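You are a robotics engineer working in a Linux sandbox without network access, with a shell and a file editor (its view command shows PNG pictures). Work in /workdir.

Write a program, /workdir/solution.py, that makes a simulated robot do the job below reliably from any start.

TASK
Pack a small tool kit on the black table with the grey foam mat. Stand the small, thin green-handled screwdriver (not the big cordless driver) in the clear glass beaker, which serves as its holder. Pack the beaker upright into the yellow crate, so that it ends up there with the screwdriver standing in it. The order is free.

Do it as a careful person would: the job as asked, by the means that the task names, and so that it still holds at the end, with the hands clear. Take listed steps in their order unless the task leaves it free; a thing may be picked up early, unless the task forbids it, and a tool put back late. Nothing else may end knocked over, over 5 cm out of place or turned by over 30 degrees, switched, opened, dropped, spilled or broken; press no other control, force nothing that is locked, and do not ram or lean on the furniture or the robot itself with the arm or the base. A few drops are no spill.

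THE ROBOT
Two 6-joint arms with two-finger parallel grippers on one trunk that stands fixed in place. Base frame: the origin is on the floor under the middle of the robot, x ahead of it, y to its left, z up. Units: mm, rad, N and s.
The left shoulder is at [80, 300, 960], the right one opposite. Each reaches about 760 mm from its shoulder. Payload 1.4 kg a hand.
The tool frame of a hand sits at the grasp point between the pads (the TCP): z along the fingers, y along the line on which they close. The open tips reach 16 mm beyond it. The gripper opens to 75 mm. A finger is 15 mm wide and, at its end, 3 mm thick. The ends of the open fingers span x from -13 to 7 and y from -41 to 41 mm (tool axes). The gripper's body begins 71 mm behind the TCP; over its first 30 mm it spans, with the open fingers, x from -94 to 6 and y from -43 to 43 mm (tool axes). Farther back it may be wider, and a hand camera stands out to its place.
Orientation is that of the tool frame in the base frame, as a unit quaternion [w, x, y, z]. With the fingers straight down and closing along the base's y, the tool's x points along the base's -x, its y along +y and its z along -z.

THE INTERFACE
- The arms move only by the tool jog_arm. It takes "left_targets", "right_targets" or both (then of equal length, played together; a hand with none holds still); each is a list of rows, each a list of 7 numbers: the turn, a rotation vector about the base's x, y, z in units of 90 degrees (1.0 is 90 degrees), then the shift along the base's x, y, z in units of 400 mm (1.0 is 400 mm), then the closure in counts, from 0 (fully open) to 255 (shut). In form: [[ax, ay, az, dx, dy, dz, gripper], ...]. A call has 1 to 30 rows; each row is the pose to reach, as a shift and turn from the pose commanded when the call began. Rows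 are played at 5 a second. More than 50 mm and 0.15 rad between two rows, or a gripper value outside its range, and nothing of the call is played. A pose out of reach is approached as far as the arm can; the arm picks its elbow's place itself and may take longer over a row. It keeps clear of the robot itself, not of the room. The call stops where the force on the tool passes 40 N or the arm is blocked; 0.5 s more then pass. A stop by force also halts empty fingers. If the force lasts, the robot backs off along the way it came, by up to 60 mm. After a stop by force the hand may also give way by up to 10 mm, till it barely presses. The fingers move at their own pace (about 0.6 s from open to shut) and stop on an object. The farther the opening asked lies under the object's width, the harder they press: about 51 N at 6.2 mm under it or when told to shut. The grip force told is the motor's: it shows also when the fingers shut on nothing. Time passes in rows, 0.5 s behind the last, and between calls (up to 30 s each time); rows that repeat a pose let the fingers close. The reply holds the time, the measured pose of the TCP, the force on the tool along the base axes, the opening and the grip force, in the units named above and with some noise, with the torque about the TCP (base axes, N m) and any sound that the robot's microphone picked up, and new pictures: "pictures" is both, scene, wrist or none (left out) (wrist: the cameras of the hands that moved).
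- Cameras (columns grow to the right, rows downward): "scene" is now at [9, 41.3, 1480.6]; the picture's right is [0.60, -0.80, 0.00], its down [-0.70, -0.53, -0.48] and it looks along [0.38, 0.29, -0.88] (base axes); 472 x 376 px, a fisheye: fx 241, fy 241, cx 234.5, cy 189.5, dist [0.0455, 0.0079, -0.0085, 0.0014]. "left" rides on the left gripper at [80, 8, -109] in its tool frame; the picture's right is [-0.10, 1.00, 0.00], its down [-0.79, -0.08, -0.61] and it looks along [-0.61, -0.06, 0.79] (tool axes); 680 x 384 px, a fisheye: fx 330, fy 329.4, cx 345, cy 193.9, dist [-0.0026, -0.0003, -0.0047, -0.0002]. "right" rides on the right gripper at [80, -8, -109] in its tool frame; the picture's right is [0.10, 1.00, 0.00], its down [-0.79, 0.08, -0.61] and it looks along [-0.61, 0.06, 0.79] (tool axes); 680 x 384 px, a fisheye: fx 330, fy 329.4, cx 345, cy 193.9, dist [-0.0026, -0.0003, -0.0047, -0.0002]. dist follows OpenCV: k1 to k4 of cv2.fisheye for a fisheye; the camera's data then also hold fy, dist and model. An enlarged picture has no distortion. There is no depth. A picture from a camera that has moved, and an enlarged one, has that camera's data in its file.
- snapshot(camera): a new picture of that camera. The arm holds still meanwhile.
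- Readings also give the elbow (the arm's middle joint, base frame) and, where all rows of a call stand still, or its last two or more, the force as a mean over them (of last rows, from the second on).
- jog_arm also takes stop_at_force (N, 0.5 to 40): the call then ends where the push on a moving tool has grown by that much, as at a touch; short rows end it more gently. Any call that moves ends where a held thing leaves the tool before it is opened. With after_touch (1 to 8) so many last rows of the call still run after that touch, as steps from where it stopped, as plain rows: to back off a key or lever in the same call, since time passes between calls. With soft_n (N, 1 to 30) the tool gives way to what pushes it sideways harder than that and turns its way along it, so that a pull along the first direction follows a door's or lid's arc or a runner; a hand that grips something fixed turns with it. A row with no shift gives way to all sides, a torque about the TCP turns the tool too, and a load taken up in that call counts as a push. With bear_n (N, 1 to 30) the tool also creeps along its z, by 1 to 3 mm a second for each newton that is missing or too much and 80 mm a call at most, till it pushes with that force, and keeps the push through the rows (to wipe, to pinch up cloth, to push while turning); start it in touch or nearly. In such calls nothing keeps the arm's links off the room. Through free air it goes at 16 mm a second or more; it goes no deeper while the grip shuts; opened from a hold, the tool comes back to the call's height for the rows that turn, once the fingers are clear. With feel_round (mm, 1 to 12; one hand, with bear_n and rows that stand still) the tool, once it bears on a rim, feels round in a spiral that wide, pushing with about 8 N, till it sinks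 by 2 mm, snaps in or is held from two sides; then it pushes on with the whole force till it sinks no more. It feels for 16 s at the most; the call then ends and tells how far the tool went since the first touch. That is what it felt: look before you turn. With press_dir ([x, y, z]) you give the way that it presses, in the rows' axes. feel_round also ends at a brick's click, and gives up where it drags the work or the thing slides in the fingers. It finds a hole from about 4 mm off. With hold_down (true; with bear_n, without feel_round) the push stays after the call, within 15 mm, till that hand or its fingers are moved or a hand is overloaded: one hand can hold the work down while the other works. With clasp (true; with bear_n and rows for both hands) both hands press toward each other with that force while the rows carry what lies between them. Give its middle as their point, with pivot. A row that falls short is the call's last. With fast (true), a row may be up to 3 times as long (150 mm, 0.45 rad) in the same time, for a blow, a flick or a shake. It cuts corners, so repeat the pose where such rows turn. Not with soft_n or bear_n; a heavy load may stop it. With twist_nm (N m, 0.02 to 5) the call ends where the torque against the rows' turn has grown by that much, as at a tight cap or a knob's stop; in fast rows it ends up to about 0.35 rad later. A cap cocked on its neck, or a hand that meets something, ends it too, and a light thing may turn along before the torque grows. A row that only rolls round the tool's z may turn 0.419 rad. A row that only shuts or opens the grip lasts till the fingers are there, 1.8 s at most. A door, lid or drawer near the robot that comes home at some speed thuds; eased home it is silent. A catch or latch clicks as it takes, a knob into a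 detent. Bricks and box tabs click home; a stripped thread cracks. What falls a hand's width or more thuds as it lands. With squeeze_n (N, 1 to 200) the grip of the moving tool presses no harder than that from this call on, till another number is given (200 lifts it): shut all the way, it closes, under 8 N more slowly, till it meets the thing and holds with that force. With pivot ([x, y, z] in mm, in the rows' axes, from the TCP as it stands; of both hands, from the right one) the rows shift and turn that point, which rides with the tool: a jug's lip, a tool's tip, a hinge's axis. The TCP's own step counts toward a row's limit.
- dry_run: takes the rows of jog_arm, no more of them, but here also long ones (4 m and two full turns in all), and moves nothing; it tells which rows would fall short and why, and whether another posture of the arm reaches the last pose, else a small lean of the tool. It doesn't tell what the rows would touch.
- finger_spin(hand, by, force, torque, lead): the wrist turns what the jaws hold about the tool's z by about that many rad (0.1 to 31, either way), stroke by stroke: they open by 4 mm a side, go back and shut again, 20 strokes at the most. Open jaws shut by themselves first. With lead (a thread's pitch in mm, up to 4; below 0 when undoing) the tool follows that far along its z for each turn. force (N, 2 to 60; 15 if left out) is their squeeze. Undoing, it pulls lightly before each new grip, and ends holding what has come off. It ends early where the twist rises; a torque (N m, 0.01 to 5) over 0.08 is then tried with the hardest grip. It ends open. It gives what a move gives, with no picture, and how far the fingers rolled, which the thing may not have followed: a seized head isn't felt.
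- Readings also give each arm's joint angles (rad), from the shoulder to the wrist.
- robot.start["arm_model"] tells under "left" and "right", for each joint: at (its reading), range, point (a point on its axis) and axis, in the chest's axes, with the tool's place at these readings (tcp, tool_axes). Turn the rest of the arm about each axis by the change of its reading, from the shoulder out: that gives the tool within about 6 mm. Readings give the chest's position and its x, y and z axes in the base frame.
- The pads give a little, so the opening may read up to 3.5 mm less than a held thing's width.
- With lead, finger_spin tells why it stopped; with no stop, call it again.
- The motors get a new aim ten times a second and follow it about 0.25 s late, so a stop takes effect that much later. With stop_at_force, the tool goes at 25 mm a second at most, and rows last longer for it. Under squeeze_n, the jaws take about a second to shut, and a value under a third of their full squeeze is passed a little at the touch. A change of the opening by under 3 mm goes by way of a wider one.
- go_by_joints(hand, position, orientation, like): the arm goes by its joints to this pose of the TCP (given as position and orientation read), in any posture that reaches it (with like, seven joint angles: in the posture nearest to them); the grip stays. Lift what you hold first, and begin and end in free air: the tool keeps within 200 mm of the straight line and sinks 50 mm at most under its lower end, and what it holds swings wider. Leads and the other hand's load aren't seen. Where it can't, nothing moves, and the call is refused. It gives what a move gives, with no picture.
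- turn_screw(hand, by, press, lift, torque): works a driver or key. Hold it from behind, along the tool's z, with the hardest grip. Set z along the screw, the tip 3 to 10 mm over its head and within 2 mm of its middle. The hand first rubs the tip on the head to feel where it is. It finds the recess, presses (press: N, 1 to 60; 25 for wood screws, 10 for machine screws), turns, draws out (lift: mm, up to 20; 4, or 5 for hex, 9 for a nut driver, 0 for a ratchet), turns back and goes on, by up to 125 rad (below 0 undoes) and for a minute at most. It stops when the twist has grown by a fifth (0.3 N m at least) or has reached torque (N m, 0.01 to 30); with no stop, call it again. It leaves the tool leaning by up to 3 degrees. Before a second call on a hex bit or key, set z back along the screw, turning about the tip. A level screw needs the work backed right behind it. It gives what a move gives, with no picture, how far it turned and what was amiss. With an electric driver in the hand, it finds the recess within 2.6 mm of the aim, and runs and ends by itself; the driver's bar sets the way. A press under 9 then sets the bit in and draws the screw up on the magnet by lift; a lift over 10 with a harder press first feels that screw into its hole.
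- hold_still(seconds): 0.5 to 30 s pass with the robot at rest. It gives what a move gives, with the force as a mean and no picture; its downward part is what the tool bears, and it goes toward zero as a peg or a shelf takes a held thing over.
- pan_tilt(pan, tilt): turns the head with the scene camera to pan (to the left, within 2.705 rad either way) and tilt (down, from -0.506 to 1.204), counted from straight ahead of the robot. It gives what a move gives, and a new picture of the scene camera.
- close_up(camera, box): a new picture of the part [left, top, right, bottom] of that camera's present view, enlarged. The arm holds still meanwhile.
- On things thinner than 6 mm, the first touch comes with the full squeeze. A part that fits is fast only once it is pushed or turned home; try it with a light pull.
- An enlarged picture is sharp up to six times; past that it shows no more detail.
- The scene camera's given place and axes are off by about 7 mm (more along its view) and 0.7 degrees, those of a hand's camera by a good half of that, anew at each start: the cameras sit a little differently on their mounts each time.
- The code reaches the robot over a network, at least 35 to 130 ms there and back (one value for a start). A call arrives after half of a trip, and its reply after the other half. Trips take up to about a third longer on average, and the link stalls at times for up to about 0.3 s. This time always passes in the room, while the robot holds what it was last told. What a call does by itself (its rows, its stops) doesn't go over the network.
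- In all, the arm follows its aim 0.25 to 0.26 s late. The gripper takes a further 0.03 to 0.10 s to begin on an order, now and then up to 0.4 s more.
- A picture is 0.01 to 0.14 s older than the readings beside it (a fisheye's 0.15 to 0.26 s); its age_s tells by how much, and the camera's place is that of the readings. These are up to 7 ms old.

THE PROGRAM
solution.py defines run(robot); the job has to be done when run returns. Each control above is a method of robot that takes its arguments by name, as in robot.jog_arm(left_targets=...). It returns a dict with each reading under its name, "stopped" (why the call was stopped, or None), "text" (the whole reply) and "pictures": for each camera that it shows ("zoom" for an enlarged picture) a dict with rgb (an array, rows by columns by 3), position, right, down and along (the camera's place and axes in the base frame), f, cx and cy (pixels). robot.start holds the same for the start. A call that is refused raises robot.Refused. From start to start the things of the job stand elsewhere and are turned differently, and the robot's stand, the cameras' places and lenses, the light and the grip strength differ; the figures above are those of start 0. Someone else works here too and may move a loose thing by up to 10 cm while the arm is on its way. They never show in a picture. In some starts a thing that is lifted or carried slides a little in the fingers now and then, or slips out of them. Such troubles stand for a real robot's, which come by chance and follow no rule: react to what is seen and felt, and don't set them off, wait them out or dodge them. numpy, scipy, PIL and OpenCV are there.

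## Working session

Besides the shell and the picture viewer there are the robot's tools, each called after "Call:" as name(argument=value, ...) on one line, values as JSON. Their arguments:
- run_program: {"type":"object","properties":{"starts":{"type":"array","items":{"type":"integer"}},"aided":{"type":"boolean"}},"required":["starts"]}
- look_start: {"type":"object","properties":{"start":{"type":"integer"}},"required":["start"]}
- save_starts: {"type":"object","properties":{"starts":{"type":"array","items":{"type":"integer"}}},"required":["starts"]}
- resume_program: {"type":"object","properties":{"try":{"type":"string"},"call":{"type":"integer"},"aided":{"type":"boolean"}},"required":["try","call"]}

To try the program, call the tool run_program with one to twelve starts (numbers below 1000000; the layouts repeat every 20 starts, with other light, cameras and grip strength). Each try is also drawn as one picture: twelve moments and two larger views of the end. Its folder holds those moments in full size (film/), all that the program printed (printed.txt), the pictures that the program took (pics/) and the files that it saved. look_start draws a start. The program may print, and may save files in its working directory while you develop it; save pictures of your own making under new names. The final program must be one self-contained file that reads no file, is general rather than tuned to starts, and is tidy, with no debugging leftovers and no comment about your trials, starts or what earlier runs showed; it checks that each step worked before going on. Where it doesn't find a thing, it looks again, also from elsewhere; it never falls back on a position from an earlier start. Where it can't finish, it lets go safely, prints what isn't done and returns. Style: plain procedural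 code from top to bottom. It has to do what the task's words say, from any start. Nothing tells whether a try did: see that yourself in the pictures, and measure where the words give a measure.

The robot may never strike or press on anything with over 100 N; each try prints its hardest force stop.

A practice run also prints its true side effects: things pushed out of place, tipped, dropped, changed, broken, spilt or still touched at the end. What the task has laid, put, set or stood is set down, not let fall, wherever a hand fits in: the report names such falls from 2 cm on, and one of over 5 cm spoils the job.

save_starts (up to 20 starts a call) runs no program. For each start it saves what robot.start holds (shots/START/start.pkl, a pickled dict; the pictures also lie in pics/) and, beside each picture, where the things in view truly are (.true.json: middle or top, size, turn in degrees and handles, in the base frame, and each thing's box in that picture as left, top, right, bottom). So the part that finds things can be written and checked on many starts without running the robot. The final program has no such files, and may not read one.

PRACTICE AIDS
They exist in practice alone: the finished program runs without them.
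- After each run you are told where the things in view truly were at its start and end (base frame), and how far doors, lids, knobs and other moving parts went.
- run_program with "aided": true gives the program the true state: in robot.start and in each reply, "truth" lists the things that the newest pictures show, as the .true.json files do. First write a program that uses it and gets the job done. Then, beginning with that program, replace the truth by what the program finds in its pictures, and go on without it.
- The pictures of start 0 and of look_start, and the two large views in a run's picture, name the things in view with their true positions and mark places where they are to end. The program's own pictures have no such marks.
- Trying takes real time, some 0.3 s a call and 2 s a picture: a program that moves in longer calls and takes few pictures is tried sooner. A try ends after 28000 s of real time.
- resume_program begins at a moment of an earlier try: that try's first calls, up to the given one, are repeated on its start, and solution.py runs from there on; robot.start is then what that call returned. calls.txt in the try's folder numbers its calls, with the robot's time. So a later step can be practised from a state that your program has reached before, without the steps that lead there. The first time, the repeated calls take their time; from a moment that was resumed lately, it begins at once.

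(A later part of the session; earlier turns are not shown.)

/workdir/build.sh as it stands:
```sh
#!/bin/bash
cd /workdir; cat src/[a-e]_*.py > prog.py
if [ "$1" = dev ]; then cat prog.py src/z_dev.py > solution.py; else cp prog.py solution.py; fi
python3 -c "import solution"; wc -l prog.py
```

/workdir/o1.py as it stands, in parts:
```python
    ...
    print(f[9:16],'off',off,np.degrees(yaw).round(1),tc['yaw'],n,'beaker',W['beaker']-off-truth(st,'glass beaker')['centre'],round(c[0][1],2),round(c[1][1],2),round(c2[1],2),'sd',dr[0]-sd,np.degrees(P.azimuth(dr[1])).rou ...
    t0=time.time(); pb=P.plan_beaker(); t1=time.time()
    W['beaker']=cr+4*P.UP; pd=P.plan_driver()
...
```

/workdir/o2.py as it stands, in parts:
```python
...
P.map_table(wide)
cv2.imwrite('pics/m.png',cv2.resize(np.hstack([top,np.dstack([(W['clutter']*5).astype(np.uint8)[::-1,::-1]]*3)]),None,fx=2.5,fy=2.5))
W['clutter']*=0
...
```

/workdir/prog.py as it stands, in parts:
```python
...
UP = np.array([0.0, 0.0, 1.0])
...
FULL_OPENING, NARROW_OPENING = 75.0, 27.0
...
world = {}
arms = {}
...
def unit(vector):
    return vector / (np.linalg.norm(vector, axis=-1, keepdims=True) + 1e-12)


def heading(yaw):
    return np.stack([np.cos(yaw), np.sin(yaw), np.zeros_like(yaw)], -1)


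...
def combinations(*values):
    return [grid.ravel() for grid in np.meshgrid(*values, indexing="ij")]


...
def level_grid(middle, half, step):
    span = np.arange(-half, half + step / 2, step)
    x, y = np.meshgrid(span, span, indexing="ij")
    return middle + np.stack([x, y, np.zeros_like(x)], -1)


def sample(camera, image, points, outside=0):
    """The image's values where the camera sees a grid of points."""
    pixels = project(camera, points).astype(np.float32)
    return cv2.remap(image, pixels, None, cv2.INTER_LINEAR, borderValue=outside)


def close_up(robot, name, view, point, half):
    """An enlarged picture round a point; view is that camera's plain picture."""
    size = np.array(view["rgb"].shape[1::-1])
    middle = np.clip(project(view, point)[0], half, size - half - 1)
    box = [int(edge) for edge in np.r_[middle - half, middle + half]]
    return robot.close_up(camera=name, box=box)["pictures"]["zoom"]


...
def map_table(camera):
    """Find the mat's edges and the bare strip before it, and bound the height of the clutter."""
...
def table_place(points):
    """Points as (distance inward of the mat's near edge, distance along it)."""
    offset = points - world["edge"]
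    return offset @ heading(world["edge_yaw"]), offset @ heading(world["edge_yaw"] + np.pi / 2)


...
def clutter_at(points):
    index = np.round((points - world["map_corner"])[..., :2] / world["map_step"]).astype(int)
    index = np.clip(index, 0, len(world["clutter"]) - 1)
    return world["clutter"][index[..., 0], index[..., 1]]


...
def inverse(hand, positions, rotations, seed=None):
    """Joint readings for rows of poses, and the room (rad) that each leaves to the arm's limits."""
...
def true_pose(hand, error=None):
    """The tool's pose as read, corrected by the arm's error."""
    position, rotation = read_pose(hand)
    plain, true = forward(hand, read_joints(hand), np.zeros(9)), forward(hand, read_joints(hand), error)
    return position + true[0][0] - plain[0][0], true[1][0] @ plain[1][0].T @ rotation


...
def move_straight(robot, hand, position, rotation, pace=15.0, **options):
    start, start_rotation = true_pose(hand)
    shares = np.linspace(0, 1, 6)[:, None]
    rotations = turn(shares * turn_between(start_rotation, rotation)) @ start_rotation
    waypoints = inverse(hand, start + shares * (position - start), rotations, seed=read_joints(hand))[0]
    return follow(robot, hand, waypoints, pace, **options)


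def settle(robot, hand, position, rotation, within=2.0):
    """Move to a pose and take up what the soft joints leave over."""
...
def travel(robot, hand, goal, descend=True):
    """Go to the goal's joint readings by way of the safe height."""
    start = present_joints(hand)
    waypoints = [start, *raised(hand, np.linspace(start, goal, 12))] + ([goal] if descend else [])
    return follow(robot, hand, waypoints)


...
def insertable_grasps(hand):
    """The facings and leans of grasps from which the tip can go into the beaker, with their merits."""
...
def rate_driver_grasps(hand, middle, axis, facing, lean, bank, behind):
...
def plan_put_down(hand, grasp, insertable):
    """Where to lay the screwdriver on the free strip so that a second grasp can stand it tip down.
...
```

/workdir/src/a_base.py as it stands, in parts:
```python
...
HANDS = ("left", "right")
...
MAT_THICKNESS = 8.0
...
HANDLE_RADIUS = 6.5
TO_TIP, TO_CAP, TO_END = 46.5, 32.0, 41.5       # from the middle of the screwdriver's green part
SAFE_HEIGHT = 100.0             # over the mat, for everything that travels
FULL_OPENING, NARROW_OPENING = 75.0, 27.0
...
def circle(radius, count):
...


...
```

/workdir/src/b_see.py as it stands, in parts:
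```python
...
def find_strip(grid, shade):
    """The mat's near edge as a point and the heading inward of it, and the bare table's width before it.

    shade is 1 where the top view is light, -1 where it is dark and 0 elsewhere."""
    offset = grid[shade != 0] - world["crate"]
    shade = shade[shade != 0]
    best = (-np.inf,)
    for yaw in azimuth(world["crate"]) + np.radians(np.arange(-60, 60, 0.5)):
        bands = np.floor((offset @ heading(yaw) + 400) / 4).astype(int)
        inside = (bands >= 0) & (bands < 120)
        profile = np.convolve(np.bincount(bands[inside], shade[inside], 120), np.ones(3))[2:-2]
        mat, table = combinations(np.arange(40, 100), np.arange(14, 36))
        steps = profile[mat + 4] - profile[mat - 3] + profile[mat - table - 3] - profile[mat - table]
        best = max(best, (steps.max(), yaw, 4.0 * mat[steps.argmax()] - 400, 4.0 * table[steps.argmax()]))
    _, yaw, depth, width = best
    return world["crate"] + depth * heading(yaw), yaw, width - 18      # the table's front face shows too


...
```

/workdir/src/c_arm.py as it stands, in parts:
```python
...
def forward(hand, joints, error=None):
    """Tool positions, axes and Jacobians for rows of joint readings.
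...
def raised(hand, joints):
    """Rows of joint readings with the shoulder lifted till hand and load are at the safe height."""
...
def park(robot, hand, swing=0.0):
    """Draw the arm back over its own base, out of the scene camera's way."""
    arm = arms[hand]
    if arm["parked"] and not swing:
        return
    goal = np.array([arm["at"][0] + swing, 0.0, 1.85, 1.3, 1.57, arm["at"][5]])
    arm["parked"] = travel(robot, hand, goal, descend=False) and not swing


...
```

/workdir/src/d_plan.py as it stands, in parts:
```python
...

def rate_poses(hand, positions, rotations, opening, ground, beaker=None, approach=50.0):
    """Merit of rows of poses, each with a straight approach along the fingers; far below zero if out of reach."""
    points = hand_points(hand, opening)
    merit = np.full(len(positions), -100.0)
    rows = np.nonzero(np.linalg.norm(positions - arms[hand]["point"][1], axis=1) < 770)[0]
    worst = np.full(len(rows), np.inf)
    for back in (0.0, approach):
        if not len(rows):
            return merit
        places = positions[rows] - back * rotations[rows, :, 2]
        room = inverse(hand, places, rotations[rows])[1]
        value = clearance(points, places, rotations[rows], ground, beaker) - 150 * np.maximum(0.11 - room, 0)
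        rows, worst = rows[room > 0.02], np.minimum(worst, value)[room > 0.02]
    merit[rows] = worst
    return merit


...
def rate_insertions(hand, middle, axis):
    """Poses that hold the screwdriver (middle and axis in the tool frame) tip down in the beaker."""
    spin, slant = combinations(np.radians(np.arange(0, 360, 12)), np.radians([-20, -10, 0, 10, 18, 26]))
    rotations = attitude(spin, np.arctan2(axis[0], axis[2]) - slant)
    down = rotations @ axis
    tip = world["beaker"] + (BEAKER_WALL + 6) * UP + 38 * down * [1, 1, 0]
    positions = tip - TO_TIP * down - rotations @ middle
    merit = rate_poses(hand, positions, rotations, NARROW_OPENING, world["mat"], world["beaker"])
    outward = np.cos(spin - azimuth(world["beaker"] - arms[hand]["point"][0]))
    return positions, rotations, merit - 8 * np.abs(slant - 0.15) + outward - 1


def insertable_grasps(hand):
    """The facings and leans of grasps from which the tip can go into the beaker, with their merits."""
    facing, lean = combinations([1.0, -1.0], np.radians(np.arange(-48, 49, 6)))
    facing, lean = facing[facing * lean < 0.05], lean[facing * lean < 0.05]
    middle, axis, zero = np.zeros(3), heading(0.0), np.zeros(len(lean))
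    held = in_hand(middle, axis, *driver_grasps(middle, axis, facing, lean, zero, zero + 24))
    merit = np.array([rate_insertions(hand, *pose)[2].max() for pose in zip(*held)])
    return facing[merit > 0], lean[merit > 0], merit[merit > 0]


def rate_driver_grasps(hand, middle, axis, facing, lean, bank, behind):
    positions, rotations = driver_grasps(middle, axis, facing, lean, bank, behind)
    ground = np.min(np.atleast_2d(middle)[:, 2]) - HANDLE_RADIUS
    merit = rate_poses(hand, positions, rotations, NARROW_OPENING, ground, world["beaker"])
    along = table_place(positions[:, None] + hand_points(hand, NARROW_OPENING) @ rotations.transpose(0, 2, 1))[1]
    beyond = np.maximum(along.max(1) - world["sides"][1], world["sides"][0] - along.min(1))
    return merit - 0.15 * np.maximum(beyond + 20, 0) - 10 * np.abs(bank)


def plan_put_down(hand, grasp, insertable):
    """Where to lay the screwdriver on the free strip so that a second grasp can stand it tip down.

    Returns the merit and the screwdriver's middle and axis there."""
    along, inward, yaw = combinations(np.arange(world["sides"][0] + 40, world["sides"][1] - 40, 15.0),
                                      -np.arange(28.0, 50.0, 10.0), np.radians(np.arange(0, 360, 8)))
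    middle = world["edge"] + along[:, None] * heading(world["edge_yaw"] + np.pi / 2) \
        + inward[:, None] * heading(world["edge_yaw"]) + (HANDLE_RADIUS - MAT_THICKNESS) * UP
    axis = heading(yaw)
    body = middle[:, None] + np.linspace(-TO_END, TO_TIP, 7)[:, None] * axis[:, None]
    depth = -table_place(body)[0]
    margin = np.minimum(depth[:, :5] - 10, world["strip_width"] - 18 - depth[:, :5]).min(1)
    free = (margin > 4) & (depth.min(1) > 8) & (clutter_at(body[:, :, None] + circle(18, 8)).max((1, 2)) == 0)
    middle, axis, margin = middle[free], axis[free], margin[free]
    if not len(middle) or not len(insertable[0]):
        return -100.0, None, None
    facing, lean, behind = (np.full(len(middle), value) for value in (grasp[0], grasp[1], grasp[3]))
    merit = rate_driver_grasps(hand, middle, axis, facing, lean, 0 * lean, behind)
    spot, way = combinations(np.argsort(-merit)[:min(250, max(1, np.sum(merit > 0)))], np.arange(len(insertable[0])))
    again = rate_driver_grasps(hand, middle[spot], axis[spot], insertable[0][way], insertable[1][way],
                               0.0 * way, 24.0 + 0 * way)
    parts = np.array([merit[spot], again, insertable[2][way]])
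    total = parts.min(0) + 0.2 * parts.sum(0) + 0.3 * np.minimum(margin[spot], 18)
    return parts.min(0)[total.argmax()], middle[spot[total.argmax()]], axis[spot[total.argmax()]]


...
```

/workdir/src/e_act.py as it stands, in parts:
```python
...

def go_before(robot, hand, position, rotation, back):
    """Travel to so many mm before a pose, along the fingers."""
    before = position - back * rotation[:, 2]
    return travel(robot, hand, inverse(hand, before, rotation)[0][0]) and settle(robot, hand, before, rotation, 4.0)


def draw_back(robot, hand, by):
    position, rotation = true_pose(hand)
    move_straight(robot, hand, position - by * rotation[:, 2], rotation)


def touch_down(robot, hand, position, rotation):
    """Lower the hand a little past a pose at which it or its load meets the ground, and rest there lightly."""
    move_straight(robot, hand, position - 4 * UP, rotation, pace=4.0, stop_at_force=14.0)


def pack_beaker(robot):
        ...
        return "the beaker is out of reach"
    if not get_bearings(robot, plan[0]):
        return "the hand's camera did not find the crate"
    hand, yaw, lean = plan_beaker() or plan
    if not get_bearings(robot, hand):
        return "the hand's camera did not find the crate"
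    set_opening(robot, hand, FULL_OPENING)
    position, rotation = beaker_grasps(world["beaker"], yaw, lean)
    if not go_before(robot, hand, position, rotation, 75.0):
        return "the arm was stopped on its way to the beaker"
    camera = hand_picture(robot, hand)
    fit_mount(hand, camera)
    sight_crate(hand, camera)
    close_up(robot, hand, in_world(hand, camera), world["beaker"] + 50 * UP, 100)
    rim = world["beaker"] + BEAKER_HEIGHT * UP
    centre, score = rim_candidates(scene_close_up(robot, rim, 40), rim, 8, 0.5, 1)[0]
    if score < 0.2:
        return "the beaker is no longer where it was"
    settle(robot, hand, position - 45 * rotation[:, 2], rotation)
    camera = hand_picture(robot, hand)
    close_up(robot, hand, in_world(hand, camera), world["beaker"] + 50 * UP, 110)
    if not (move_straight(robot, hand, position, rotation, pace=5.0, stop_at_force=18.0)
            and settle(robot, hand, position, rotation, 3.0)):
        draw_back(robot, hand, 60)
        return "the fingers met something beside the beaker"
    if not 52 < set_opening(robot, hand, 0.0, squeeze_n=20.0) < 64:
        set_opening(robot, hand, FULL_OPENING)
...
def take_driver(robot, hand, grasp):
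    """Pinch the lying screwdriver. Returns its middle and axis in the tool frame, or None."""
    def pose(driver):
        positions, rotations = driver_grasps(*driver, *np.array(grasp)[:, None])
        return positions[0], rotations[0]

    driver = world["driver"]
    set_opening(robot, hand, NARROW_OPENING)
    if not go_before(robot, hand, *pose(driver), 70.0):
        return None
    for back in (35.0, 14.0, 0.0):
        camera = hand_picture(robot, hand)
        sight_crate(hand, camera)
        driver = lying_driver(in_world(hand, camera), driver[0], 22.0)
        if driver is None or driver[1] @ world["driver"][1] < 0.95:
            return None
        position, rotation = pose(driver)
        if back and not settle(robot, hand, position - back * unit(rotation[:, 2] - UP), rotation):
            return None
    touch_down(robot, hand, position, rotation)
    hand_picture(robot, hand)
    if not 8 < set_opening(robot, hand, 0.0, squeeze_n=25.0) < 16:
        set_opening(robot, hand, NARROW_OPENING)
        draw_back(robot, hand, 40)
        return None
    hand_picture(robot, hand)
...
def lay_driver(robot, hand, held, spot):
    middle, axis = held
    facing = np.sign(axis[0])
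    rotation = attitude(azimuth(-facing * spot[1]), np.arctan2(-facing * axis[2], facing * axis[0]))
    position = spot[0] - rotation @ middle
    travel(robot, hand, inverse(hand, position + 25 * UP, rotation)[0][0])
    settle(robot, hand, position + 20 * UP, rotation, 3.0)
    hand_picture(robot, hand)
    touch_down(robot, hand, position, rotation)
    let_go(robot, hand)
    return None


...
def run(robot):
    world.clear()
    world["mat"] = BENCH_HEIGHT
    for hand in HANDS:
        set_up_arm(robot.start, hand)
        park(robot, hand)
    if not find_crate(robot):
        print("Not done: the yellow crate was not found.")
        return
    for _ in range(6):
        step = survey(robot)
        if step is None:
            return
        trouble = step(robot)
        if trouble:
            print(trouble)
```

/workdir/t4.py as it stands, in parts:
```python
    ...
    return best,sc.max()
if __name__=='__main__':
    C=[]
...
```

```bash
cd /workdir && python3 - <<'E'
import re
p='src/d_plan.py'; s=open(p).read()
s=s.replace('''def rate_poses(hand, positions, rotations, opening, ground, beaker=None, approach=50.0):
    """Merit of rows of poses, each with a straight approach along the fingers; far below zero if out of reach."""''','''def rate_poses(hand, positions, rotations, opening, ground, beaker=None, approach=25.0):
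    """Merit of rows of poses, each with a straight approach from above; far below zero if out of reach."""''')
s=s.replace('''    for back in (0.0, approach):''','''    for above in (0.0, approach):''').replace("places = positions[rows] - back * rotations[rows, :, 2]","places = positions[rows] + above * UP")
s=s.replace('''merit = rate_poses(hand, positions, rotations, NARROW_OPENING, world["mat"], world["beaker"])''','''merit = rate_poses(hand, positions, rotations, NARROW_OPENING, world["mat"], world["beaker"], approach=75.0)''')
open(p,'w').write(s)
p='src/b_see.py'; s=open(p).read()
s=s.replace("width - 18 ","width - 26 ")
open(p,'w').write(s)
p='src/e_act.py'; s=open(p).read()
a=s.index('def go_before'); b=s.index('def touch_down')
s=s[:a]+'''def hover(robot, hand, position, rotation, above):
    """Travel to so many mm over a pose."""
    goal = inverse(hand, position + above * UP, rotation)[0][0]
    return travel(robot, hand, goal) and settle(robot, hand, position + above * UP, rotation, 4.0)


def lift(robot, hand, by):
    position, rotation = true_pose(hand)
    move_straight(robot, hand, position + by * UP, rotation)


'''+s[b:]
s=s.replace("draw_back(","lift(").replace("go_before(robot, hand, position, rotation, 75.0)","hover(robot, hand, position, rotation, 60.0)")
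s=s.replace("position - 45 * rotation[:, 2]","position + 42 * UP").replace("go_before(robot, hand, *pose(driver), 70.0)","hover(robot, hand, *pose(driver), 50.0)")
s=s.replace("position - back * unit(rotation[:, 2] - UP)","position + back * UP").replace("(35.0, 14.0, 0.0)","(25.0, 14.0, 0.0)")
open(p,'w').write(s)
E
./build.sh dev; sed -i 's/^    t0=time.time(); pb=/    W["clutter"][:122]=0; t0=time.time(); pb=/' o1.py; python3 o1.py
```

```text
1103 prog.py
start1/ off [-5.62 -1.94 -2.87] -8.6 -9.0 426 beaker [ -0.5   0.  -37. ] 0.96 0.42 0.97 sd [ 3.14 -0.81  0.5 ] 166.0 edge [546.   87.3 888. ] -0.0 90.0 [-287.57  321.99] t 0.6
    ('left', array([-3.89, 58.  ])) 0.3 ('left', array([ 1., 45., 12.,  2.]), [array([493.2 , 228.07, 883.63]), array([-0.24, -0.97,  0.  ])]) 1.1
   again ('left', array([ 1., 18.,  0., 10.]), [array([503.37, 258.01, 883.63]), array([0.17, 0.98, 0.  ])])
start13 off [-11.8    1.69 -14.85] -0.0 -180.0 424 beaker [  0.   -0.5 -37. ] 0.57 0.41 0.64 sd [ 2.47 -0.45  0.5 ] 166.0 edge [543.   147.09 888.  ] -0.0 90.0 [-290.83  387.27] t 0.5
    ('left', array([-2.52, 54.  ])) 0.3 ('left', array([ 1., 42.,  6., -6.]), [array([483.51, 318.02, 871.65]), array([ 0.03, -1.  ,  0.  ])]) 1.1
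   again ('left', array([  1., -36.,   0.,  24.]), None)
start18 off [ 7.1  -4.68  3.54] 33.6 33.0 430 beaker [  0.   1. -37.] 0.93 0.36 0.96 sd [3.51 0.5  0.5 ] -149.0 edge [342.12 430.68 888.  ] 45.0 90.0 [-294.15  357.68] t 0.5
    ('left', array([ 7.01, 24.  ])) 0.3 ('left', array([ 1.,  0., -6.,  2.]), [array([198.6 , 510.39, 890.04]), array([-0.62,  0.79,  0.  ])]) 1.4
   again ('left', array([  1., -36.,   0.,  24.]), None)
start2/ off [  3.96  -8.14 -12.35] -0.3 180.0 422 beaker [ -0.5  -1.  -37. ] 0.94 0.32 0.98 sd [ 4.74 -1.27  0.5 ] 164.0 edge [542.   110.69 888.  ] -1.0 90.0 [-281.78  379.27] t 0.5
    ('left', array([-32.5,  54. ])) 0.3 ('left', array([  1.,  42., -12.,   2.]), [array([499.62, 266.24, 874.15]), array([-0.1 , -0.99,  0.  ])]) 1.2
   again ('left', array([  1., -30.,  -6.,  24.]), None)
start4/ off [0.11 3.04 0.17] 0.2 180.0 425 beaker [  0.5   0.  -37. ] 0.43 0.36 0.51 sd [ 4.05 -0.55  0.5 ] 166.0 edge [542.   109.41 888.  ] 0.0 90.0 [-294.6   298.57] t 0.5
    ('left', array([-25.18,  62.  ])) 0.3 ('left', array([  1.,  42., -12.,  10.]), [array([493.2 , 217.44, 886.67]), array([-0.24, -0.97,  0.  ])]) 1.1
   again ('left', array([  1., -24.,  -6.,  24.]), None)
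start9/ off [ 12.9   -2.35 -12.1 ] 0.6 180.0 409 beaker [  3.   1. -37.] 0.47 0.33 0.65 sd [ 3.06 -1.11  0.5 ] 167.0 edge [542.01 159.17 888.  ] 1.0 90.0 [-288.89  346.13] t 0.4
    ('left', array([20.03, 64.  ])) 0.3 ('left', array([  1.,  42., -12.,   2.]), [array([505.54, 267.33, 874.4 ]), array([0.03, 1.  , 0.  ])]) 1.1
   again ('left', array([  1., -36.,   6.,  24.]), None)
```

Call:
run_program(starts=[2], aided=true)

```text
start 2: the program ran to its end; ended at 59 s after 68 calls; force stops 0; side effects: none; picture: runs/006_start2/film.png
truly, at the start (base frame, mm): trim screwdriver middle [661.0, 225.0, 894.0], turned 164.0 degrees; glass beaker middle [603.0, -39.0, 925.0], turned 149.0 degrees; yellow crate top [610.0, 110.0, 892.0], turned 180.0 degrees; red tag middle [504.0, -170.0, 881.0], its own corners [[546.0, -145.0, 880.0], [461.0, -145.0, 880.0], [461.0, -195.0, 880.0], [546.0, -195.0, 880.0]], 100% lying open; square sensor board middle [570.0, 290.0, 890.0], turned 180.0 degrees; video transmitter board middle [622.0, 281.0, 890.0], turned -100.0 degrees; cordless driver middle [589.0, -168.0, 908.0], turned 4.0 degrees; yellow crate middle [610.0, 110.0, 923.0], turned 180.0 degrees; medium heat sink middle [706.0, 275.0, 892.0], turned 165.0 degrees; driver chuck middle [650.0, -111.0, 908.0], turned to 0.0 degrees (shut 0.0, open 360.0); foam insert middle [634.0, 527.0, 910.0], turned -168.0 degrees; open foam box middle [206.0, 578.0, 926.0], turned -179.0 degrees; large motor middle [739.0, -208.0, 919.0], turned -150.0 degrees; tied wire coil middle [775.0, 323.0, 894.0], turned -100.0 degrees; hardware bag middle [772.0, 228.0, 897.0], turned -177.0 degrees; long camera bracket middle [738.0, 133.0, 901.0],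 turned -130.0 degrees
truly, at the end (base frame, mm): trim screwdriver middle [661.0, 225.0, 894.0], turned 164.0 degrees; glass beaker middle [610.0, 106.0, 930.0], turned -173.0 degrees; red tag middle [504.0, -170.0, 881.0], its own corners [[546.0, -145.0, 880.0], [461.0, -145.0, 880.0], [461.0, -195.0, 880.0], [546.0, -195.0, 880.0]], 100% lying open; open foam box middle [206.0, 578.0, 926.0], turned -179.0 degrees; square sensor board middle [570.0, 290.0, 890.0], turned 180.0 degrees; open sleeve box middle [85.0, 557.0, 924.0], turned -148.0 degrees; cordless driver middle [589.0, -168.0, 908.0], turned 4.0 degrees; video transmitter board middle [622.0, 281.0, 890.0], turned -100.0 degrees; yellow crate middle [610.0, 110.0, 923.0], turned -180.0 degrees; driver chuck middle [650.0, -111.0, 908.0], turned to 0.0 degrees (shut 0.0, open 360.0); foam insert middle [634.0, 527.0, 910.0], turned -168.0 degrees; medium heat sink middle [706.0, 275.0, 892.0], turned 165.0 degrees
truly, parts that move: driver chuck turns from 0 (shut) to 360 (open) degrees: 0 at the start, 0 to 0 on the way, 0 at the end; driver trigger slides from 0 (shut) to 6 (open) mm: -0 at the start, -0 to -0 on the way, -0 at the end
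the screwdriver is out of reach
the screwdriver is out of reach
the screwdriver is out of reach
the screwdriver is out of reach
the screwdriver is out of reach
```

```bash
cd /workdir && head -90 runs/006_start2/trace.txt | cut -c1-230
```

```text
   0.0 park(,left) => None
   0.0   travel(,left,[0.,0.,1.85,1.3,1.57,-0.]) => True
   3.0     #1 jog l n=12 d=[-113.1,-0.7,116.3] -> [284.,299.8,1003.6] F=[2.8, 0.2, 2.0] w=75.0 g=0.1  
   3.0 park(,right) => None
   3.0   travel(,right,[-0.,0.,1.85,1.3,1.57,-0.01]) => True
   6.1     #2 jog r n=13 d=[-115.6,-1.,119.7] -> [286.,-300.3,1004.2] F=[2.1, -0.4, 1.8] w=75.0 g=0.1  
   6.1 find_crate() => True [613.7 100.9 875.8] -0.4
   7.5   #3 pan_tilt  
   8.7   #4 pan_tilt  
   8.7   #5 close_up scene 
   8.7 survey() => pack_beaker
   8.7   park(,left) => None
   8.7   park(,right) => None
   8.7   refind_crate() => True [612.9 101.1 875.8] -0.4
   8.7     #6 close_up scene 
   8.7   #7 close_up scene 
   8.7   map_table({..}) => None edge [544.9 101.9 875.8] yaw -1 strip 86.0 sides [-358.7  420.6]
   8.7   find_beaker() => [605.4,-48.4,875.8]
   8.7     #8 close_up scene 
   8.7     rim_candidates({..},[612.9,101.1,954.8],42,0.50,1) => (([630.4,71.6,954.8],0.03))
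   8.7     #9 close_up scene 
   8.7     rim_candidates({..},[612.9,101.1,950.8],250,1.00,3) => (([604.9,-47.9,950.8],0.96),([722.9,95.1,950.8],0.38),([724.9,-131.9,950.8],0.26))
   8.7     #10 close_up scene 
   8.7     rim_candidates({..},[604.9,-47.9,950.8],14,0.50,1) => (([605.4,-48.4,950.8],0.97))
   8.7 pack_beaker() => None
   8.7   plan_beaker() => (left,-0.57,0.94)
   8.7   get_bearings(,left) => True
  11.0     #11 jog l n=3 d=[0.,0.,0.] -> [283.7,299.8,1003.4] F=[1.8, 0.0, 2.0] w=75.0 g=0.1  
  11.0     travel(,left,[0.35,0.14,1.68,0.59,1.57,-0.]) => True
  14.2       #12 jog l n=13 d=[188.1,-147.9,7.4] -> [466.,153.,1010.5] F=[-3.6, 1.4, -1.7] w=75.0 g=0.0  
  15.2     #13 jog l n=2 d=[0.,0.,0.] -> [466.1,152.9,1010.6] F=[-3.6, 1.3, -1.0] w=75.0 g=0.0  
  15.2     #14 snapshot left ['taken']
  15.2     fit_mount(left,{..}) => None [-5.7 -4.  -1.1] 0.74
  15.2     sight_crate(left,{..}) => True err [ 0.2 -0.1  0.  -2.2  1.2 -1.3] [-9.9 -8.4 -9.3] tcp [-1.6 -8.7 -4. ]
  15.2     travel(,left,[0.32,0.58,0.89,1.19,1.54,0.]) => True
  17.0       #15 jog l n=5 d=[44.,-5.6,21.2] -> [511.2,136.2,1029.5] F=[-3.8, 0.1, -2.2] w=75.0 g=0.2  
  17.9     #16 jog l n=2 d=[0.,0.,0.] -> [511.2,136.2,1029.5] F=[-3.8, 0.4, -1.9] w=75.0 g=0.1  
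  17.9     #17 snapshot left ['taken']
  17.9     fit_mount(left,{..}) => None [-5.7 -4.  -1.1] 0.74
  17.9     sight_crate(left,{..}) => True err [ 0.4  0.2  0.3 -2.8  1.1 -1.3] [-10.5  -8.4  -7.8] tcp [ -0.2 -11.2  -6.7]
  17.9     #18 close_up scene 
  17.9     crate_stayed({..}) => True
  17.9   plan_beaker() => (left,-0.66,0.98)
  17.9   get_bearings(,left) => True
  19.7   #19 jog l n=3 d=[0.,0.,0.] -> [511.9,134.1,1028.7] F=[-3.4, -0.1, -2.4] w=75.0 g=0.2  
  19.7   travel(,left,[0.52,0.94,0.63,0.63,1.44,-0.05]) => True
  22.6     #20 jog l n=12 d=[98.6,-181.9,-40.1] -> [608.9,-44.5,993.8] F=[-1.7, 1.2, 0.1] w=75.0 g=0.0  
  22.6   settle(,left,[607.,-49.6,991.8],<(3, 3)>,4.00) => True
  23.8     #21 jog l n=3 d=[-1.74,-5.12,-2.11] -> [606.9,-51.9,990.5] F=[-2.2, 2.2, 0.2] w=75.0 g=0.0  
  23.8   #22 snapshot left ['taken']
  23.8   fit_mount(left,{..}) => None [-5.7 -3.7 -0.8] 0.87
  23.8   sight_crate(left,{..}) => True err [ 0.4  0.4  0.3 -2.5  1.2 -1.4] [-11.6  -8.   -6.9] tcp [ -5.  -11.8  -6.2]
  23.8   #23 close_up left 
  23.8   #24 close_up scene 
  23.8   rim_candidates({..},[605.4,-48.4,950.8],8,0.50,1) => (([605.4,-47.9,950.8],0.64))
  23.8   settle(,left,[607.,-49.6,973.8],<(3, 3)>) => True
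  25.3     #25 jog l n=3 d=[1.8,1.,-14.2] -> [606.3,-50.5,963.9] F=[0.3, -0.2, -0.8] w=75.0 g=0.0  
  26.5     #26 jog l n=3 d=[0.7,0.9,9.8] -> [607.9,-50.3,968.3] F=[2.6, -2.0, 0.2] w=75.0 g=0.1  
  27.6     #27 jog l n=3 d=[-0.89,0.67,5.47] -> [607.2,-49.9,972.9] F=[-1.3, 0.3, -2.6] w=75.0 g=0.0  
  27.6   #28 snapshot left ['taken']
  27.6   #29 close_up left 
  30.5   #30 jog l n=11 d=[0.3,0.,-41.1] -> [606.2,-50.,937.6] F=[5.7, -2.9, 1.6] w=75.0 g=0.1  
  30.5   settle(,left,[607.,-49.6,931.8],<(3, 3)>,3.00) => True
  31.7     #31 jog l n=3 d=[0.84,0.33,-5.8] -> [606.6,-49.1,934.4] F=[2.5, -2.3, 1.1] w=75.0 g=0.1  
  34.0   #32 jog l n=3 d=[0.,0.,0.] -> [606.4,-50.,934.4] F=[1.3, -0.3, 0.6] w=57.5 g=16.3  
  34.0   #33 snapshot left ['taken']
  34.0   travel(,left,[0.39,0.66,1.33,0.23,1.88,0.26]) => True
  37.5     #34 jog l n=14 d=[3.4,152.,103.] -> [608.9,101.,1029.1] F=[5.6, -2.6, 1.8] w=57.5 g=16.3  
  37.5   #35 snapshot left ['taken']
  37.5   #36 close_up scene 
  37.5   crate_stayed({..}) => True
  41.2   #37 jog l n=11 d=[5.4,0.3,-67.8] -> [612.2,103.,971.5] F=[-6.0, 1.4, -2.6] w=57.5 g=16.3  
  41.2   settle(,left,[614.7,101.1,960.4],<(3, 3)>,3.00) => True
  42.4     #38 jog l n=3 d=[2.5,-1.8,-11.] -> [614.5,101.8,962.1] F=[-5.3, 2.5, -1.1] w=57.5 g=16.4  
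  42.4   #39 snapshot left ['taken']
  42.4   touch_down(,left,[614.7,101.1,938.4],<(3, 3)>) => None
  44.8     #40 jog l n=9 d=[0.5,-0.8,-27.7] -> [615.2,101.,937.8] F=[-0.8, -0.2, 1.6] w=57.5 g=16.2  
  46.1   #41 jog l n=3 d=[0.,0.,0.] -> [615.5,101.1,937.9] F=[-1.5, 1.0, 1.0] w=74.5 g=0.0  
  48.1   #42 jog l n=7 d=[-0.6,0.3,60.] -> [618.8,100.2,983.9] F=[-0.2, -0.3, -2.8] w=74.5 g=0.1  
  48.1 survey() => stand_driver
  48.1   park(,left) => None
  48.1     travel(,left,[0.,0.,1.85,1.3,1.57,-0.]) => True
  52.7       #43 jog l n=20 d=[-342.3,188.7,11.4] -> [283.,294.6,1002.9] F=[0.9, -1.6, 1.4] w=74.5 g=0.1  
  52.7   park(,right) => None
  52.7   refind_crate() => True [613.  101.1 875.8] -0.3
  52.7     #44 close_up scene 
  52.7   #45 close_up scene 
  52.7   map_table({..}) => None edge [545.  101.9 875.8] yaw -1 strip 86.0 sides [-358.9  306.5]
  52.7   find_beaker() => [613.,96.6,879.8]
  52.7     #46 close_up scene 
```

View /workdir/runs/006_start2/film.png

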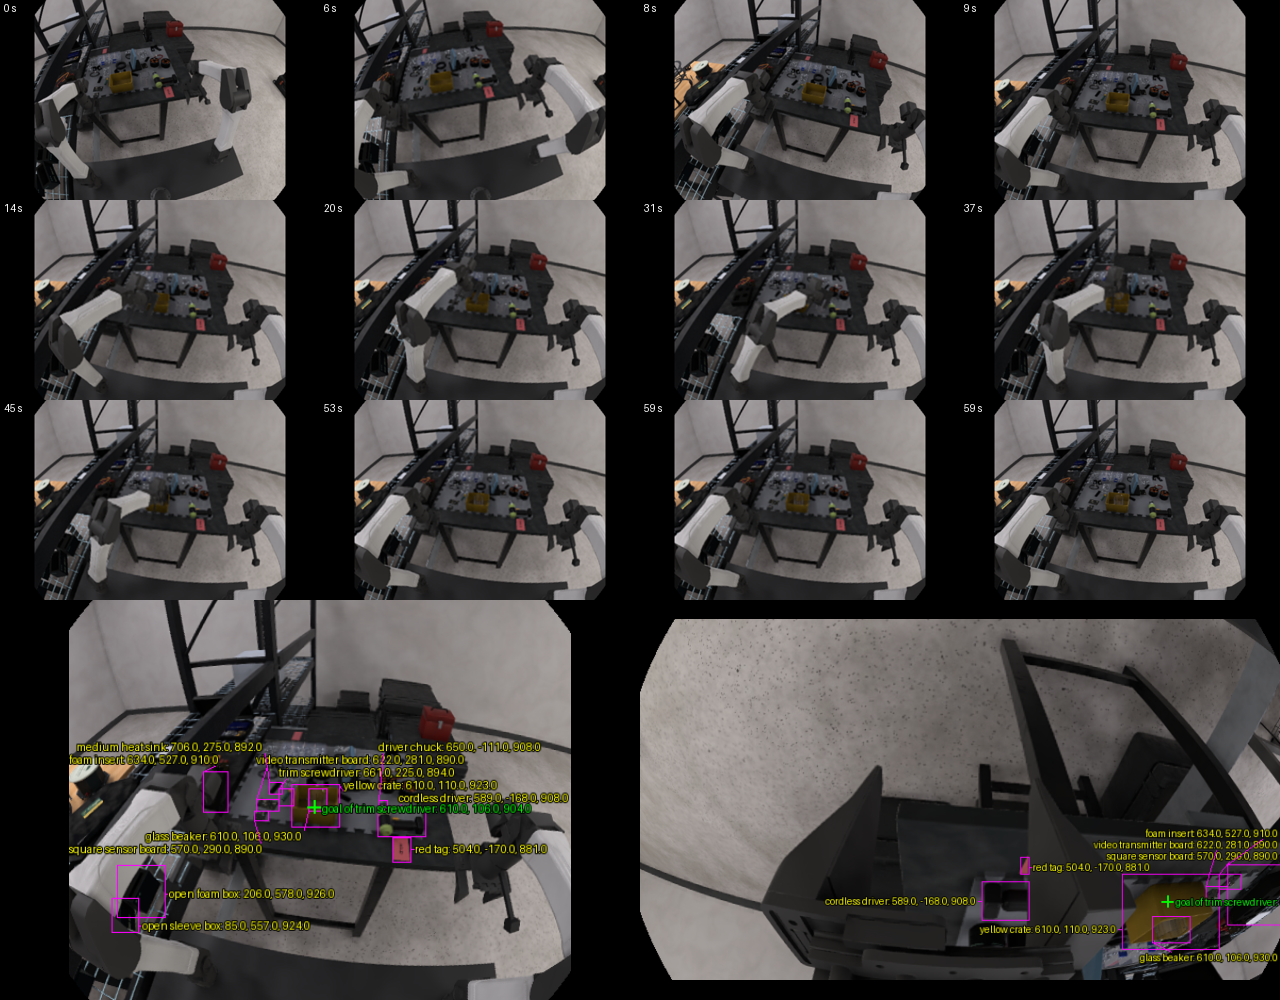

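```bash
cd /workdir && cat > rp.py <<'E'
import pickle,glob,numpy as np,cv2,sys,copy
import prog as P
from xlib import truth
np.set_printoptions(precision=1,suppress=True,linewidth=200)
W=P.world
def load(run):
    return pickle.load(open(glob.glob(f'runs/{run}*/log.pkl')[0],'rb'))
def state(L,i):
    """world/arms as they were when call i was made; readings of call i"""
    W.clear(); W.update(L[i][4])
    for h in P.HANDS:
        P.arms[h]=dict(L[i][5][h]); P.arms[h]['reading']=L[i][3]
    for j in range(i,0,-1):
        if L[j][0]=='pan_tilt': W['view']=L[j][3]['pictures']['scene']; break
def pic(L,i):
    p=L[i][3]['pictures']; return p[list(p)[0]]
def save(L,idx,out='pics/m.png',cols=2,scale=1.0,size=(680,384)):
    ims=[]
    for i in idx:
        im=pic(L,i)['rgb'][...,::-1].copy(); s=min(size[0]/im.shape[1],size[1]/im.shape[0]); im=cv2.resize(im,None,fx=s,fy=s,interpolation=cv2.INTER_AREA)
        c=np.zeros((size[1],size[0],3),np.uint8); c[:im.shape[0],:im.shape[1]]=im[:size[1],:size[0]]; cv2.putText(c,str(i),(5,20),0,.7,(0,255,255),2); ims.append(c)
    while len(ims)%cols: ims.append(ims[0]*0)
    cv2.imwrite(out,cv2.resize(np.vstack([np.hstack(ims[k:k+cols]) for k in range(0,len(ims),cols)]),None,fx=scale,fy=scale))
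if __name__=='__main__':
    L=load(sys.argv[1]); save(L,[int(a) for a in sys.argv[3:]],cols=int(sys.argv[2]))
E
cat > o4.py <<'E'
from rp import *
L=load('006_start2'); state(L,50); wide=pic(L,45); P.map_table(wide); dr=W['driver']; print(dr,W['beaker'])
ins=P.insertable_grasps('left'); print('ins',ins[0],np.degrees(ins[1]),ins[2])
banks = np.radians([-12.0, -6.0, 0.0, 6.0, 12.0])
grasps = np.array(P.combinations([1.0, -1.0], np.radians(np.arange(-30, 55, 3)), banks, [-6.0, 2.0, 10.0, 20.0]))
merit = P.rate_driver_grasps('left', *dr, *grasps)
for i in np.argsort(-merit)[:5]: print(grasps[:,i]*[1,57.3,57.3,1],merit[i].round(1))
print(P.plan_put_down('left',grasps[:,merit.argmax()],ins))
top=P.sample(wide,wide['rgb'],P.level_grid(W['crate'],420,3.))[::-1,::-1,::-1]
cv2.imwrite('pics/m.png',cv2.resize(np.hstack([top,np.dstack([(W['clutter']*5).astype(np.uint8)[::-1,::-1]]*3)]),None,fx=2.5,fy=2.5))
E
python3 o4.py; sed -n 90,104p runs/006_start2/trace.txt | cut -c1-200
```

```text
(array([668.6, 215.1, 882.3]), array([-1. ,  0.3,  0. ])) [613.   96.6 879.8]
ins [1. 1. 1. 1. 1. 1.] [-48. -42. -36. -30. -24. -18.] [0.3 4.9 3.  4.7 3.5 2.5]
[ 1. 42. -6. -6.] 4.7
[  1.  42. -12.  -6.] 3.9
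[ 1. 42. -6.  2.] 2.9
[ 1. 45. -6.  2.] 2.7
[ 1. 45. -6. -6.] 2.7
(np.float64(-100.0), array([497.4, 143.5, 874.3]), array([-0.1,  1. ,  0. ]))
  52.7     #46 close_up scene 
  52.7     rim_candidates({..},[613.,101.1,954.8],42,0.50,1) => (([613.,96.6,954.8],0.83))
  52.7   driver_stands_in_beaker() => False
  52.7     #47 close_up scene 
  52.7   find_driver(,{..}) => ([668.6,215.1,882.3],[-0.97,0.26,0.])
  52.7     #48 close_up scene 
  52.7     lying_driver({..},[668.6,214.8,882.3],25) => ([668.6,215.1,882.3],[-0.97,0.26,0.])
  52.7 stand_driver() => the screwdriver is out of reach
  52.7   plan_driver() => None
  52.7     plan_put_down(left,(1.00,0.73,-0.10,-6.00),([1.,1.,1.,1.,1.,1.],[-0.84,-0.73,-0.63,-0.52,-0.42,-0.31],[0.29,4.88,2.95,4.69,3.52,2.49])) => (-100.00,[497.4,143.5,874.3],[-0.1,0.99,0.])
  52.7 survey() => stand_driver
  52.7   park(,left) => None
  52.7   park(,right) => None
  52.7   refind_crate() => True [613.  101.1 875.8] -0.4
  52.7     #49 close_up scene 
```

View /workdir/pics/m.png

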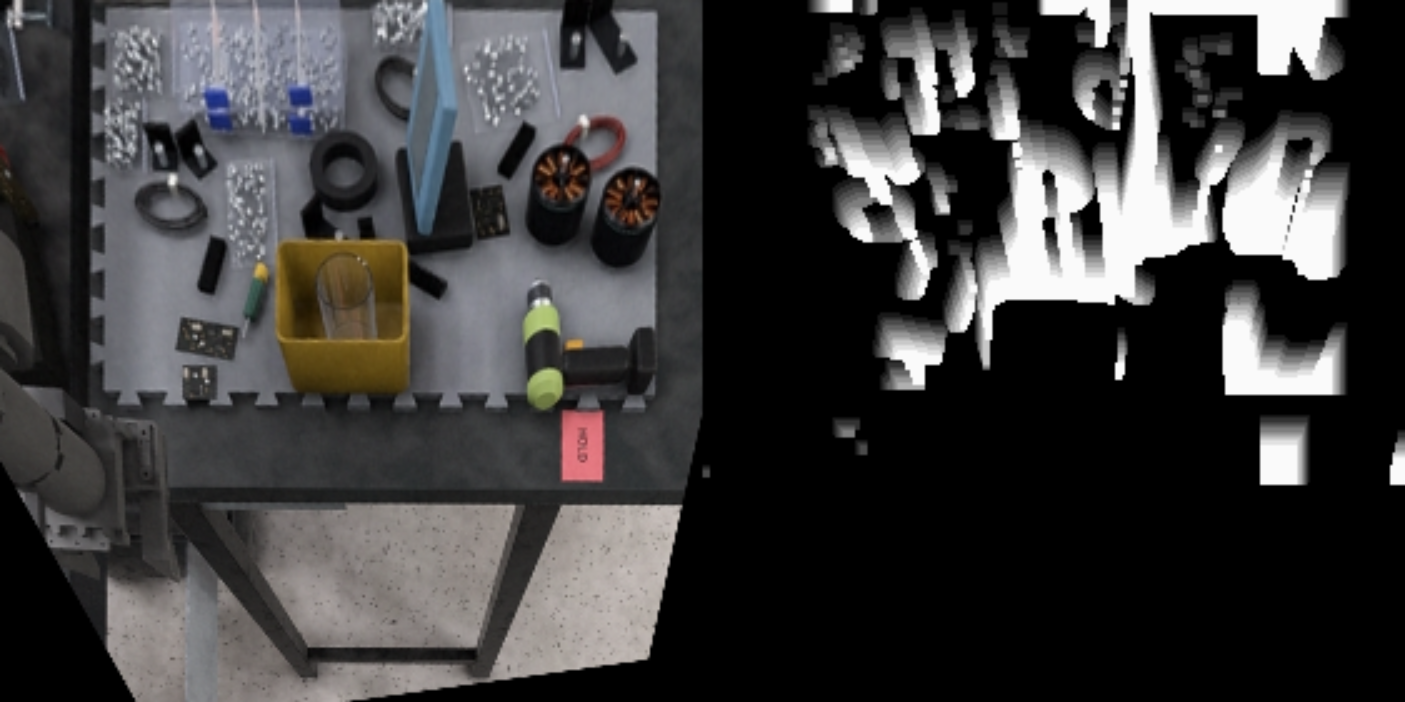

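```bash
cd /workdir && cat > o5.py <<'E'
from rp import *
import time
L=load('006_start2'); state(L,50); wide=pic(L,45); P.map_table(wide); dr=W['driver']
hand='left'; ins=P.insertable_grasps(hand)
R=np.radians
for lean0 in (42,50):
 for y in (200,240,280,320):
  for inward in (-30,-42):
    yaw=R(np.arange(0,360,6.)); n=len(yaw)
    middle=np.tile([W['edge'][0]+inward,y-9,W['mat']-1.5],(n,1)); axis=P.heading(yaw); one=np.ones(n)
    B=(-12,-6,0,6,12)
    m1=np.array([P.rate_driver_grasps(hand,middle,axis,one,one*R(lean0),R(b)*one,8*one) for b in B])
    ways=[(l,b) for l in ins[1] for b in B]
    m2=np.array([P.rate_driver_grasps(hand,middle,axis,one,one*l,R(b)*one,24*one) for l,b in ways])
    print(lean0,y,inward,' '.join(f"{np.degrees(a):.0f}:{a1.max():.0f}(b{B[a1.argmax()]})/{b.max():.0f}(l{np.degrees(ways[b.argmax()][0]):.0f},b{ways[b.argmax()][1]})" for a,a1,b in zip(yaw,m1.T,m2.T) if a1.max()>0 and b.max()>0))
E
python3 o5.py
```

```text
42 200 -30 72:12(b12)/13(l-30,b6) 78:13(b6)/13(l-24,b6) 84:13(b6)/12(l-24,b12) 90:14(b0)/6(l-18,b12) 246:13(b-6)/10(l-18,b-12) 252:12(b-12)/10(l-18,b-12) 258:12(b-12)/13(l-18,b-6) 264:7(b-12)/13(l-24,b-6)
42 200 -42 72:12(b12)/13(l-30,b6) 78:13(b6)/13(l-24,b6) 84:14(b0)/12(l-18,b6) 90:12(b0)/12(l-18,b12) 96:14(b0)/8(l-18,b12) 240:14(b0)/12(l-18,b-12) 246:14(b0)/12(l-18,b-12) 252:13(b-6)/13(l-18,b-6) 258:13(b-6)/13(l-24,b-6) 264:6(b-12)/14(l-18,b0)
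42 240 -30 78:12(b12)/13(l-30,b6) 84:13(b6)/12(l-24,b12) 90:14(b0)/7(l-18,b12) 246:14(b0)/9(l-18,b-12) 252:14(b0)/10(l-18,b-12) 258:13(b-6)/11(l-18,b-6) 264:12(b-12)/11(l-18,b-6) 270:3(b-12)/12(l-18,b0)
42 240 -42 78:12(b12)/14(l-18,b0) 84:13(b6)/13(l-24,b6) 90:14(b0)/13(l-18,b6) 96:14(b0)/8(l-18,b12) 240:14(b0)/0(l-18,b-12) 246:14(b0)/10(l-18,b-12) 252:14(b0)/10(l-18,b-12) 258:13(b-6)/11(l-18,b-6) 264:13(b-6)/11(l-18,b-6) 270:2(b-12)/12(l-18,b0)
42 280 -30 84:6(b12)/13(l-24,b6) 90:7(b6)/10(l-18,b12) 102:8(b0)/3(l-18,b12) 252:14(b0)/1(l-18,b-12) 258:14(b0)/2(l-18,b-12) 264:13(b-6)/5(l-18,b-6) 270:12(b-12)/4(l-18,b-6)
42 280 -42 84:6(b12)/13(l-18,b0) 90:7(b6)/13(l-24,b6) 96:8(b0)/9(l-18,b12) 108:8(b0)/2(l-18,b12) 246:14(b0)/0(l-18,b-12) 252:14(b0)/4(l-18,b-12) 258:14(b0)/4(l-18,b-6) 264:13(b-6)/4(l-18,b-6) 270:13(b-6)/5(l-18,b-6)
42 320 -30 96:1(b6)/10(l-18,b12) 102:2(b0)/12(l-18,b12) 108:2(b0)/9(l-18,b12)
42 320 -42 90:1(b6)/13(l-30,b6) 96:1(b6)/13(l-18,b6) 102:2(b0)/12(l-18,b12) 108:2(b0)/12(l-18,b12) 114:3(b0)/7(l-18,b12) 276:12(b-12)/0(l-18,b0)
50 200 -30 90:0(b6)/6(l-18,b12) 246:2(b0)/10(l-18,b-12)
50 200 -42 96:1(b0)/8(l-18,b12) 240:2(b0)/12(l-18,b-12) 246:2(b0)/12(l-18,b-12) 252:2(b0)/13(l-18,b-6)
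50 240 -30 246:2(b0)/9(l-18,b-12) 252:2(b0)/10(l-18,b-12)
50 240 -42 240:2(b0)/0(l-18,b-12) 246:2(b0)/10(l-18,b-12) 252:2(b0)/10(l-18,b-12) 258:1(b0)/11(l-18,b-6)
50 280 -30 252:2(b0)/1(l-18,b-12) 258:2(b0)/2(l-18,b-12)
50 280 -42 246:2(b0)/0(l-18,b-12) 252:2(b0)/4(l-18,b-12) 258:2(b0)/4(l-18,b-6)
50 320 -30 
50 320 -42 
```

```bash
cd /workdir && python3 - <<'E'
p='src/d_plan.py'; s=open(p).read()
a=s.index('def plan_put_down')
s=s[:a]+'''def free_spots():
    """Middles and axes with which the screwdriver fits on the bare strip, and their margins to its borders."""
    along, inward, yaw = combinations(np.arange(world["sides"][0] + 40, world["sides"][1] - 40, 25.0),
                                      [-30.0, -40.0], np.radians(np.arange(0, 360, 6)))
    middle = world["edge"] + along[:, None] * heading(world["edge_yaw"] + np.pi / 2) \\
        + inward[:, None] * heading(world["edge_yaw"]) + (HANDLE_RADIUS - MAT_THICKNESS) * UP
    axis = heading(yaw)
    body = middle[:, None] + np.linspace(-TO_END, TO_TIP, 7)[:, None] * axis[:, None]
    depth = -table_place(body)[0]
    margin = np.minimum(depth[:, :5] - 10, world["strip_width"] - 18 - depth[:, :5]).min(1)
    free = (margin > 4) & (depth.min(1) > 8) & (clutter_at(body[:, :, None] + circle(18, 8)).max((1, 2)) == 0)
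    return middle[free], axis[free], margin[free]


def plan_put_down(hand, grasp, insertable):
    """Where to lay the screwdriver so that a second grasp can stand it tip down.

    Returns the merit, the screwdriver's middle and axis there, and the hand's bank."""
    middle, axis, margin = free_spots()
    spot, bank = combinations(np.arange(len(middle)), BANKS)
    ones = np.ones(len(spot))
    laying = rate_driver_grasps(hand, middle[spot], axis[spot], grasp[0] * ones, grasp[1] * ones, bank,
                                grasp[3] * ones).reshape(-1, len(BANKS))
    spot, way, bank = combinations(np.nonzero(laying.max(1) > -3)[0], np.arange(len(insertable[0])), BANKS)
    if not len(spot):
        return -100.0, None, None, None
    again = rate_driver_grasps(hand, middle[spot], axis[spot], insertable[0][way], insertable[1][way], bank,
                               END_GRIP + 0 * bank)
    parts = np.array([laying.max(1)[spot], again, insertable[2][way]])
    best = np.argmax(parts.min(0) + 0.3 * parts.sum(0) + 0.3 * np.minimum(margin[spot], 18))
    return parts[:, best].min(), middle[spot[best]], axis[spot[best]], BANKS[laying[spot[best]].argmax()]


def plan_driver():
    """The hand and the grasp (facing, lean, bank, behind) for the screwdriver, and where to lay it first, if at all."""
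    middle, axis = world["driver"]
    direct, indirect = [(-100.0,)], [(-100.0,)]
    insertable = {}
    for hand in HANDS:
        if np.linalg.norm(middle - arms[hand]["point"][1]) > 760:
            continue
        insertable[hand] = facings, leans, inserting = insertable_grasps(hand)
        if len(leans):
            way, bank = combinations(np.arange(len(leans)), BANKS)
            grasps = np.array([facings[way], leans[way], bank, END_GRIP + 0 * bank])
            taking = rate_driver_grasps(hand, middle, axis, *grasps)
            merit = np.minimum(taking, inserting[way]) + 0.2 * (taking + inserting[way] - 20)
            direct.append((merit.max(), hand, tuple(grasps[:, merit.argmax()])))
        grasps = np.array(combinations([1.0, -1.0], np.radians(np.arange(-30, 55, 3)), BANKS, [-6.0, 2.0, 10.0, 20.0]))
        merit = rate_driver_grasps(hand, middle, axis, *grasps) - 0.08 * np.abs(grasps[3] - 8) - 3 * np.abs(grasps[1] - 0.3)
        indirect.append((merit.max(), hand, tuple(grasps[:, merit.argmax()])))
    direct, indirect = max(direct), max(indirect)
    if direct[0] < -1 and indirect[0] > -10:
        _, hand, grasp = indirect
        merit, *spot = plan_put_down(hand, grasp, insertable[hand])
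        if merit > max(direct[0] + 3, -4):
            return hand, grasp, spot
    return (*direct[1:], None) if direct[0] > -10 else None
'''
s=s.replace("zero, zero + 24))","zero, zero + END_GRIP))")
s=s.replace("np.min(np.atleast_2d(middle)[:, 2])","np.min(middle[..., 2], initial=world[\"mat\"] + HANDLE_RADIUS)")
open(p,'w').write(s)
p='src/a_base.py'; s=open(p).read()
s=s.replace("SAFE_HEIGHT =","END_GRIP = 24.0                 # so far behind that middle it is held when it goes into the beaker\nBANKS = np.radians([-12.0, -6.0, 0.0, 6.0, 12.0])\nSAFE_HEIGHT =",1)
open(p,'w').write(s)
p='src/e_act.py'; s=open(p).read()
s=s.replace("np.arctan2(-facing * axis[2], facing * axis[0]))","np.arctan2(-facing * axis[2], facing * axis[0]), spot[2])")
s=s.replace("            print(trouble)","            print(trouble)\n            if 'reach' in trouble: return")
open(p,'w').write(s)
p='src/c_arm.py'; s=open(p).read()
s=s.replace("swing, 0.0, 1.85, 1.3, 1.57","swing, -0.25, 2.1, 1.3, 1.57")
open(p,'w').write(s)
E
./build.sh dev; cat > o4.py <<'E'
from rp import *
import time
L=load('006_start2'); state(L,50); wide=pic(L,45); P.map_table(wide); t=time.time(); print(P.plan_driver(),time.time()-t)
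for q in ([0,0,1.85,1.3,1.57,0],[0,-.25,2.1,1.3,1.57,0],[0,-.4,2.2,1.3,1.57,0],[0,-.4,2.3,1.2,1.57,0]):
    print(P.forward('left',np.array(q),np.zeros(9))[0],P.forward('left',P.raised('left',q),np.zeros(9))[0])
E
python3 o4.py
```

```text
1111 prog.py
('left', (np.float64(1.0), np.float64(0.7330382858376184), np.float64(-0.10471975511965978), np.float64(-6.0)), [array([506.2, 208.4, 874.3]), array([0.2, 1. , 0. ]), np.float64(0.20943951023931956)]) 1.8063292503356934
[[285.9 299.9 974.1]] [[ 282.3  299.9 1000.7]]
[[220.6 299.9 965.9]] [[216.  299.9 996.1]]
[[195.3 299.9 963.9]] [[190.7 299.9 992.7]]
[[194.4 299.9 938.7]] [[193.2 299.9 986.8]]
```

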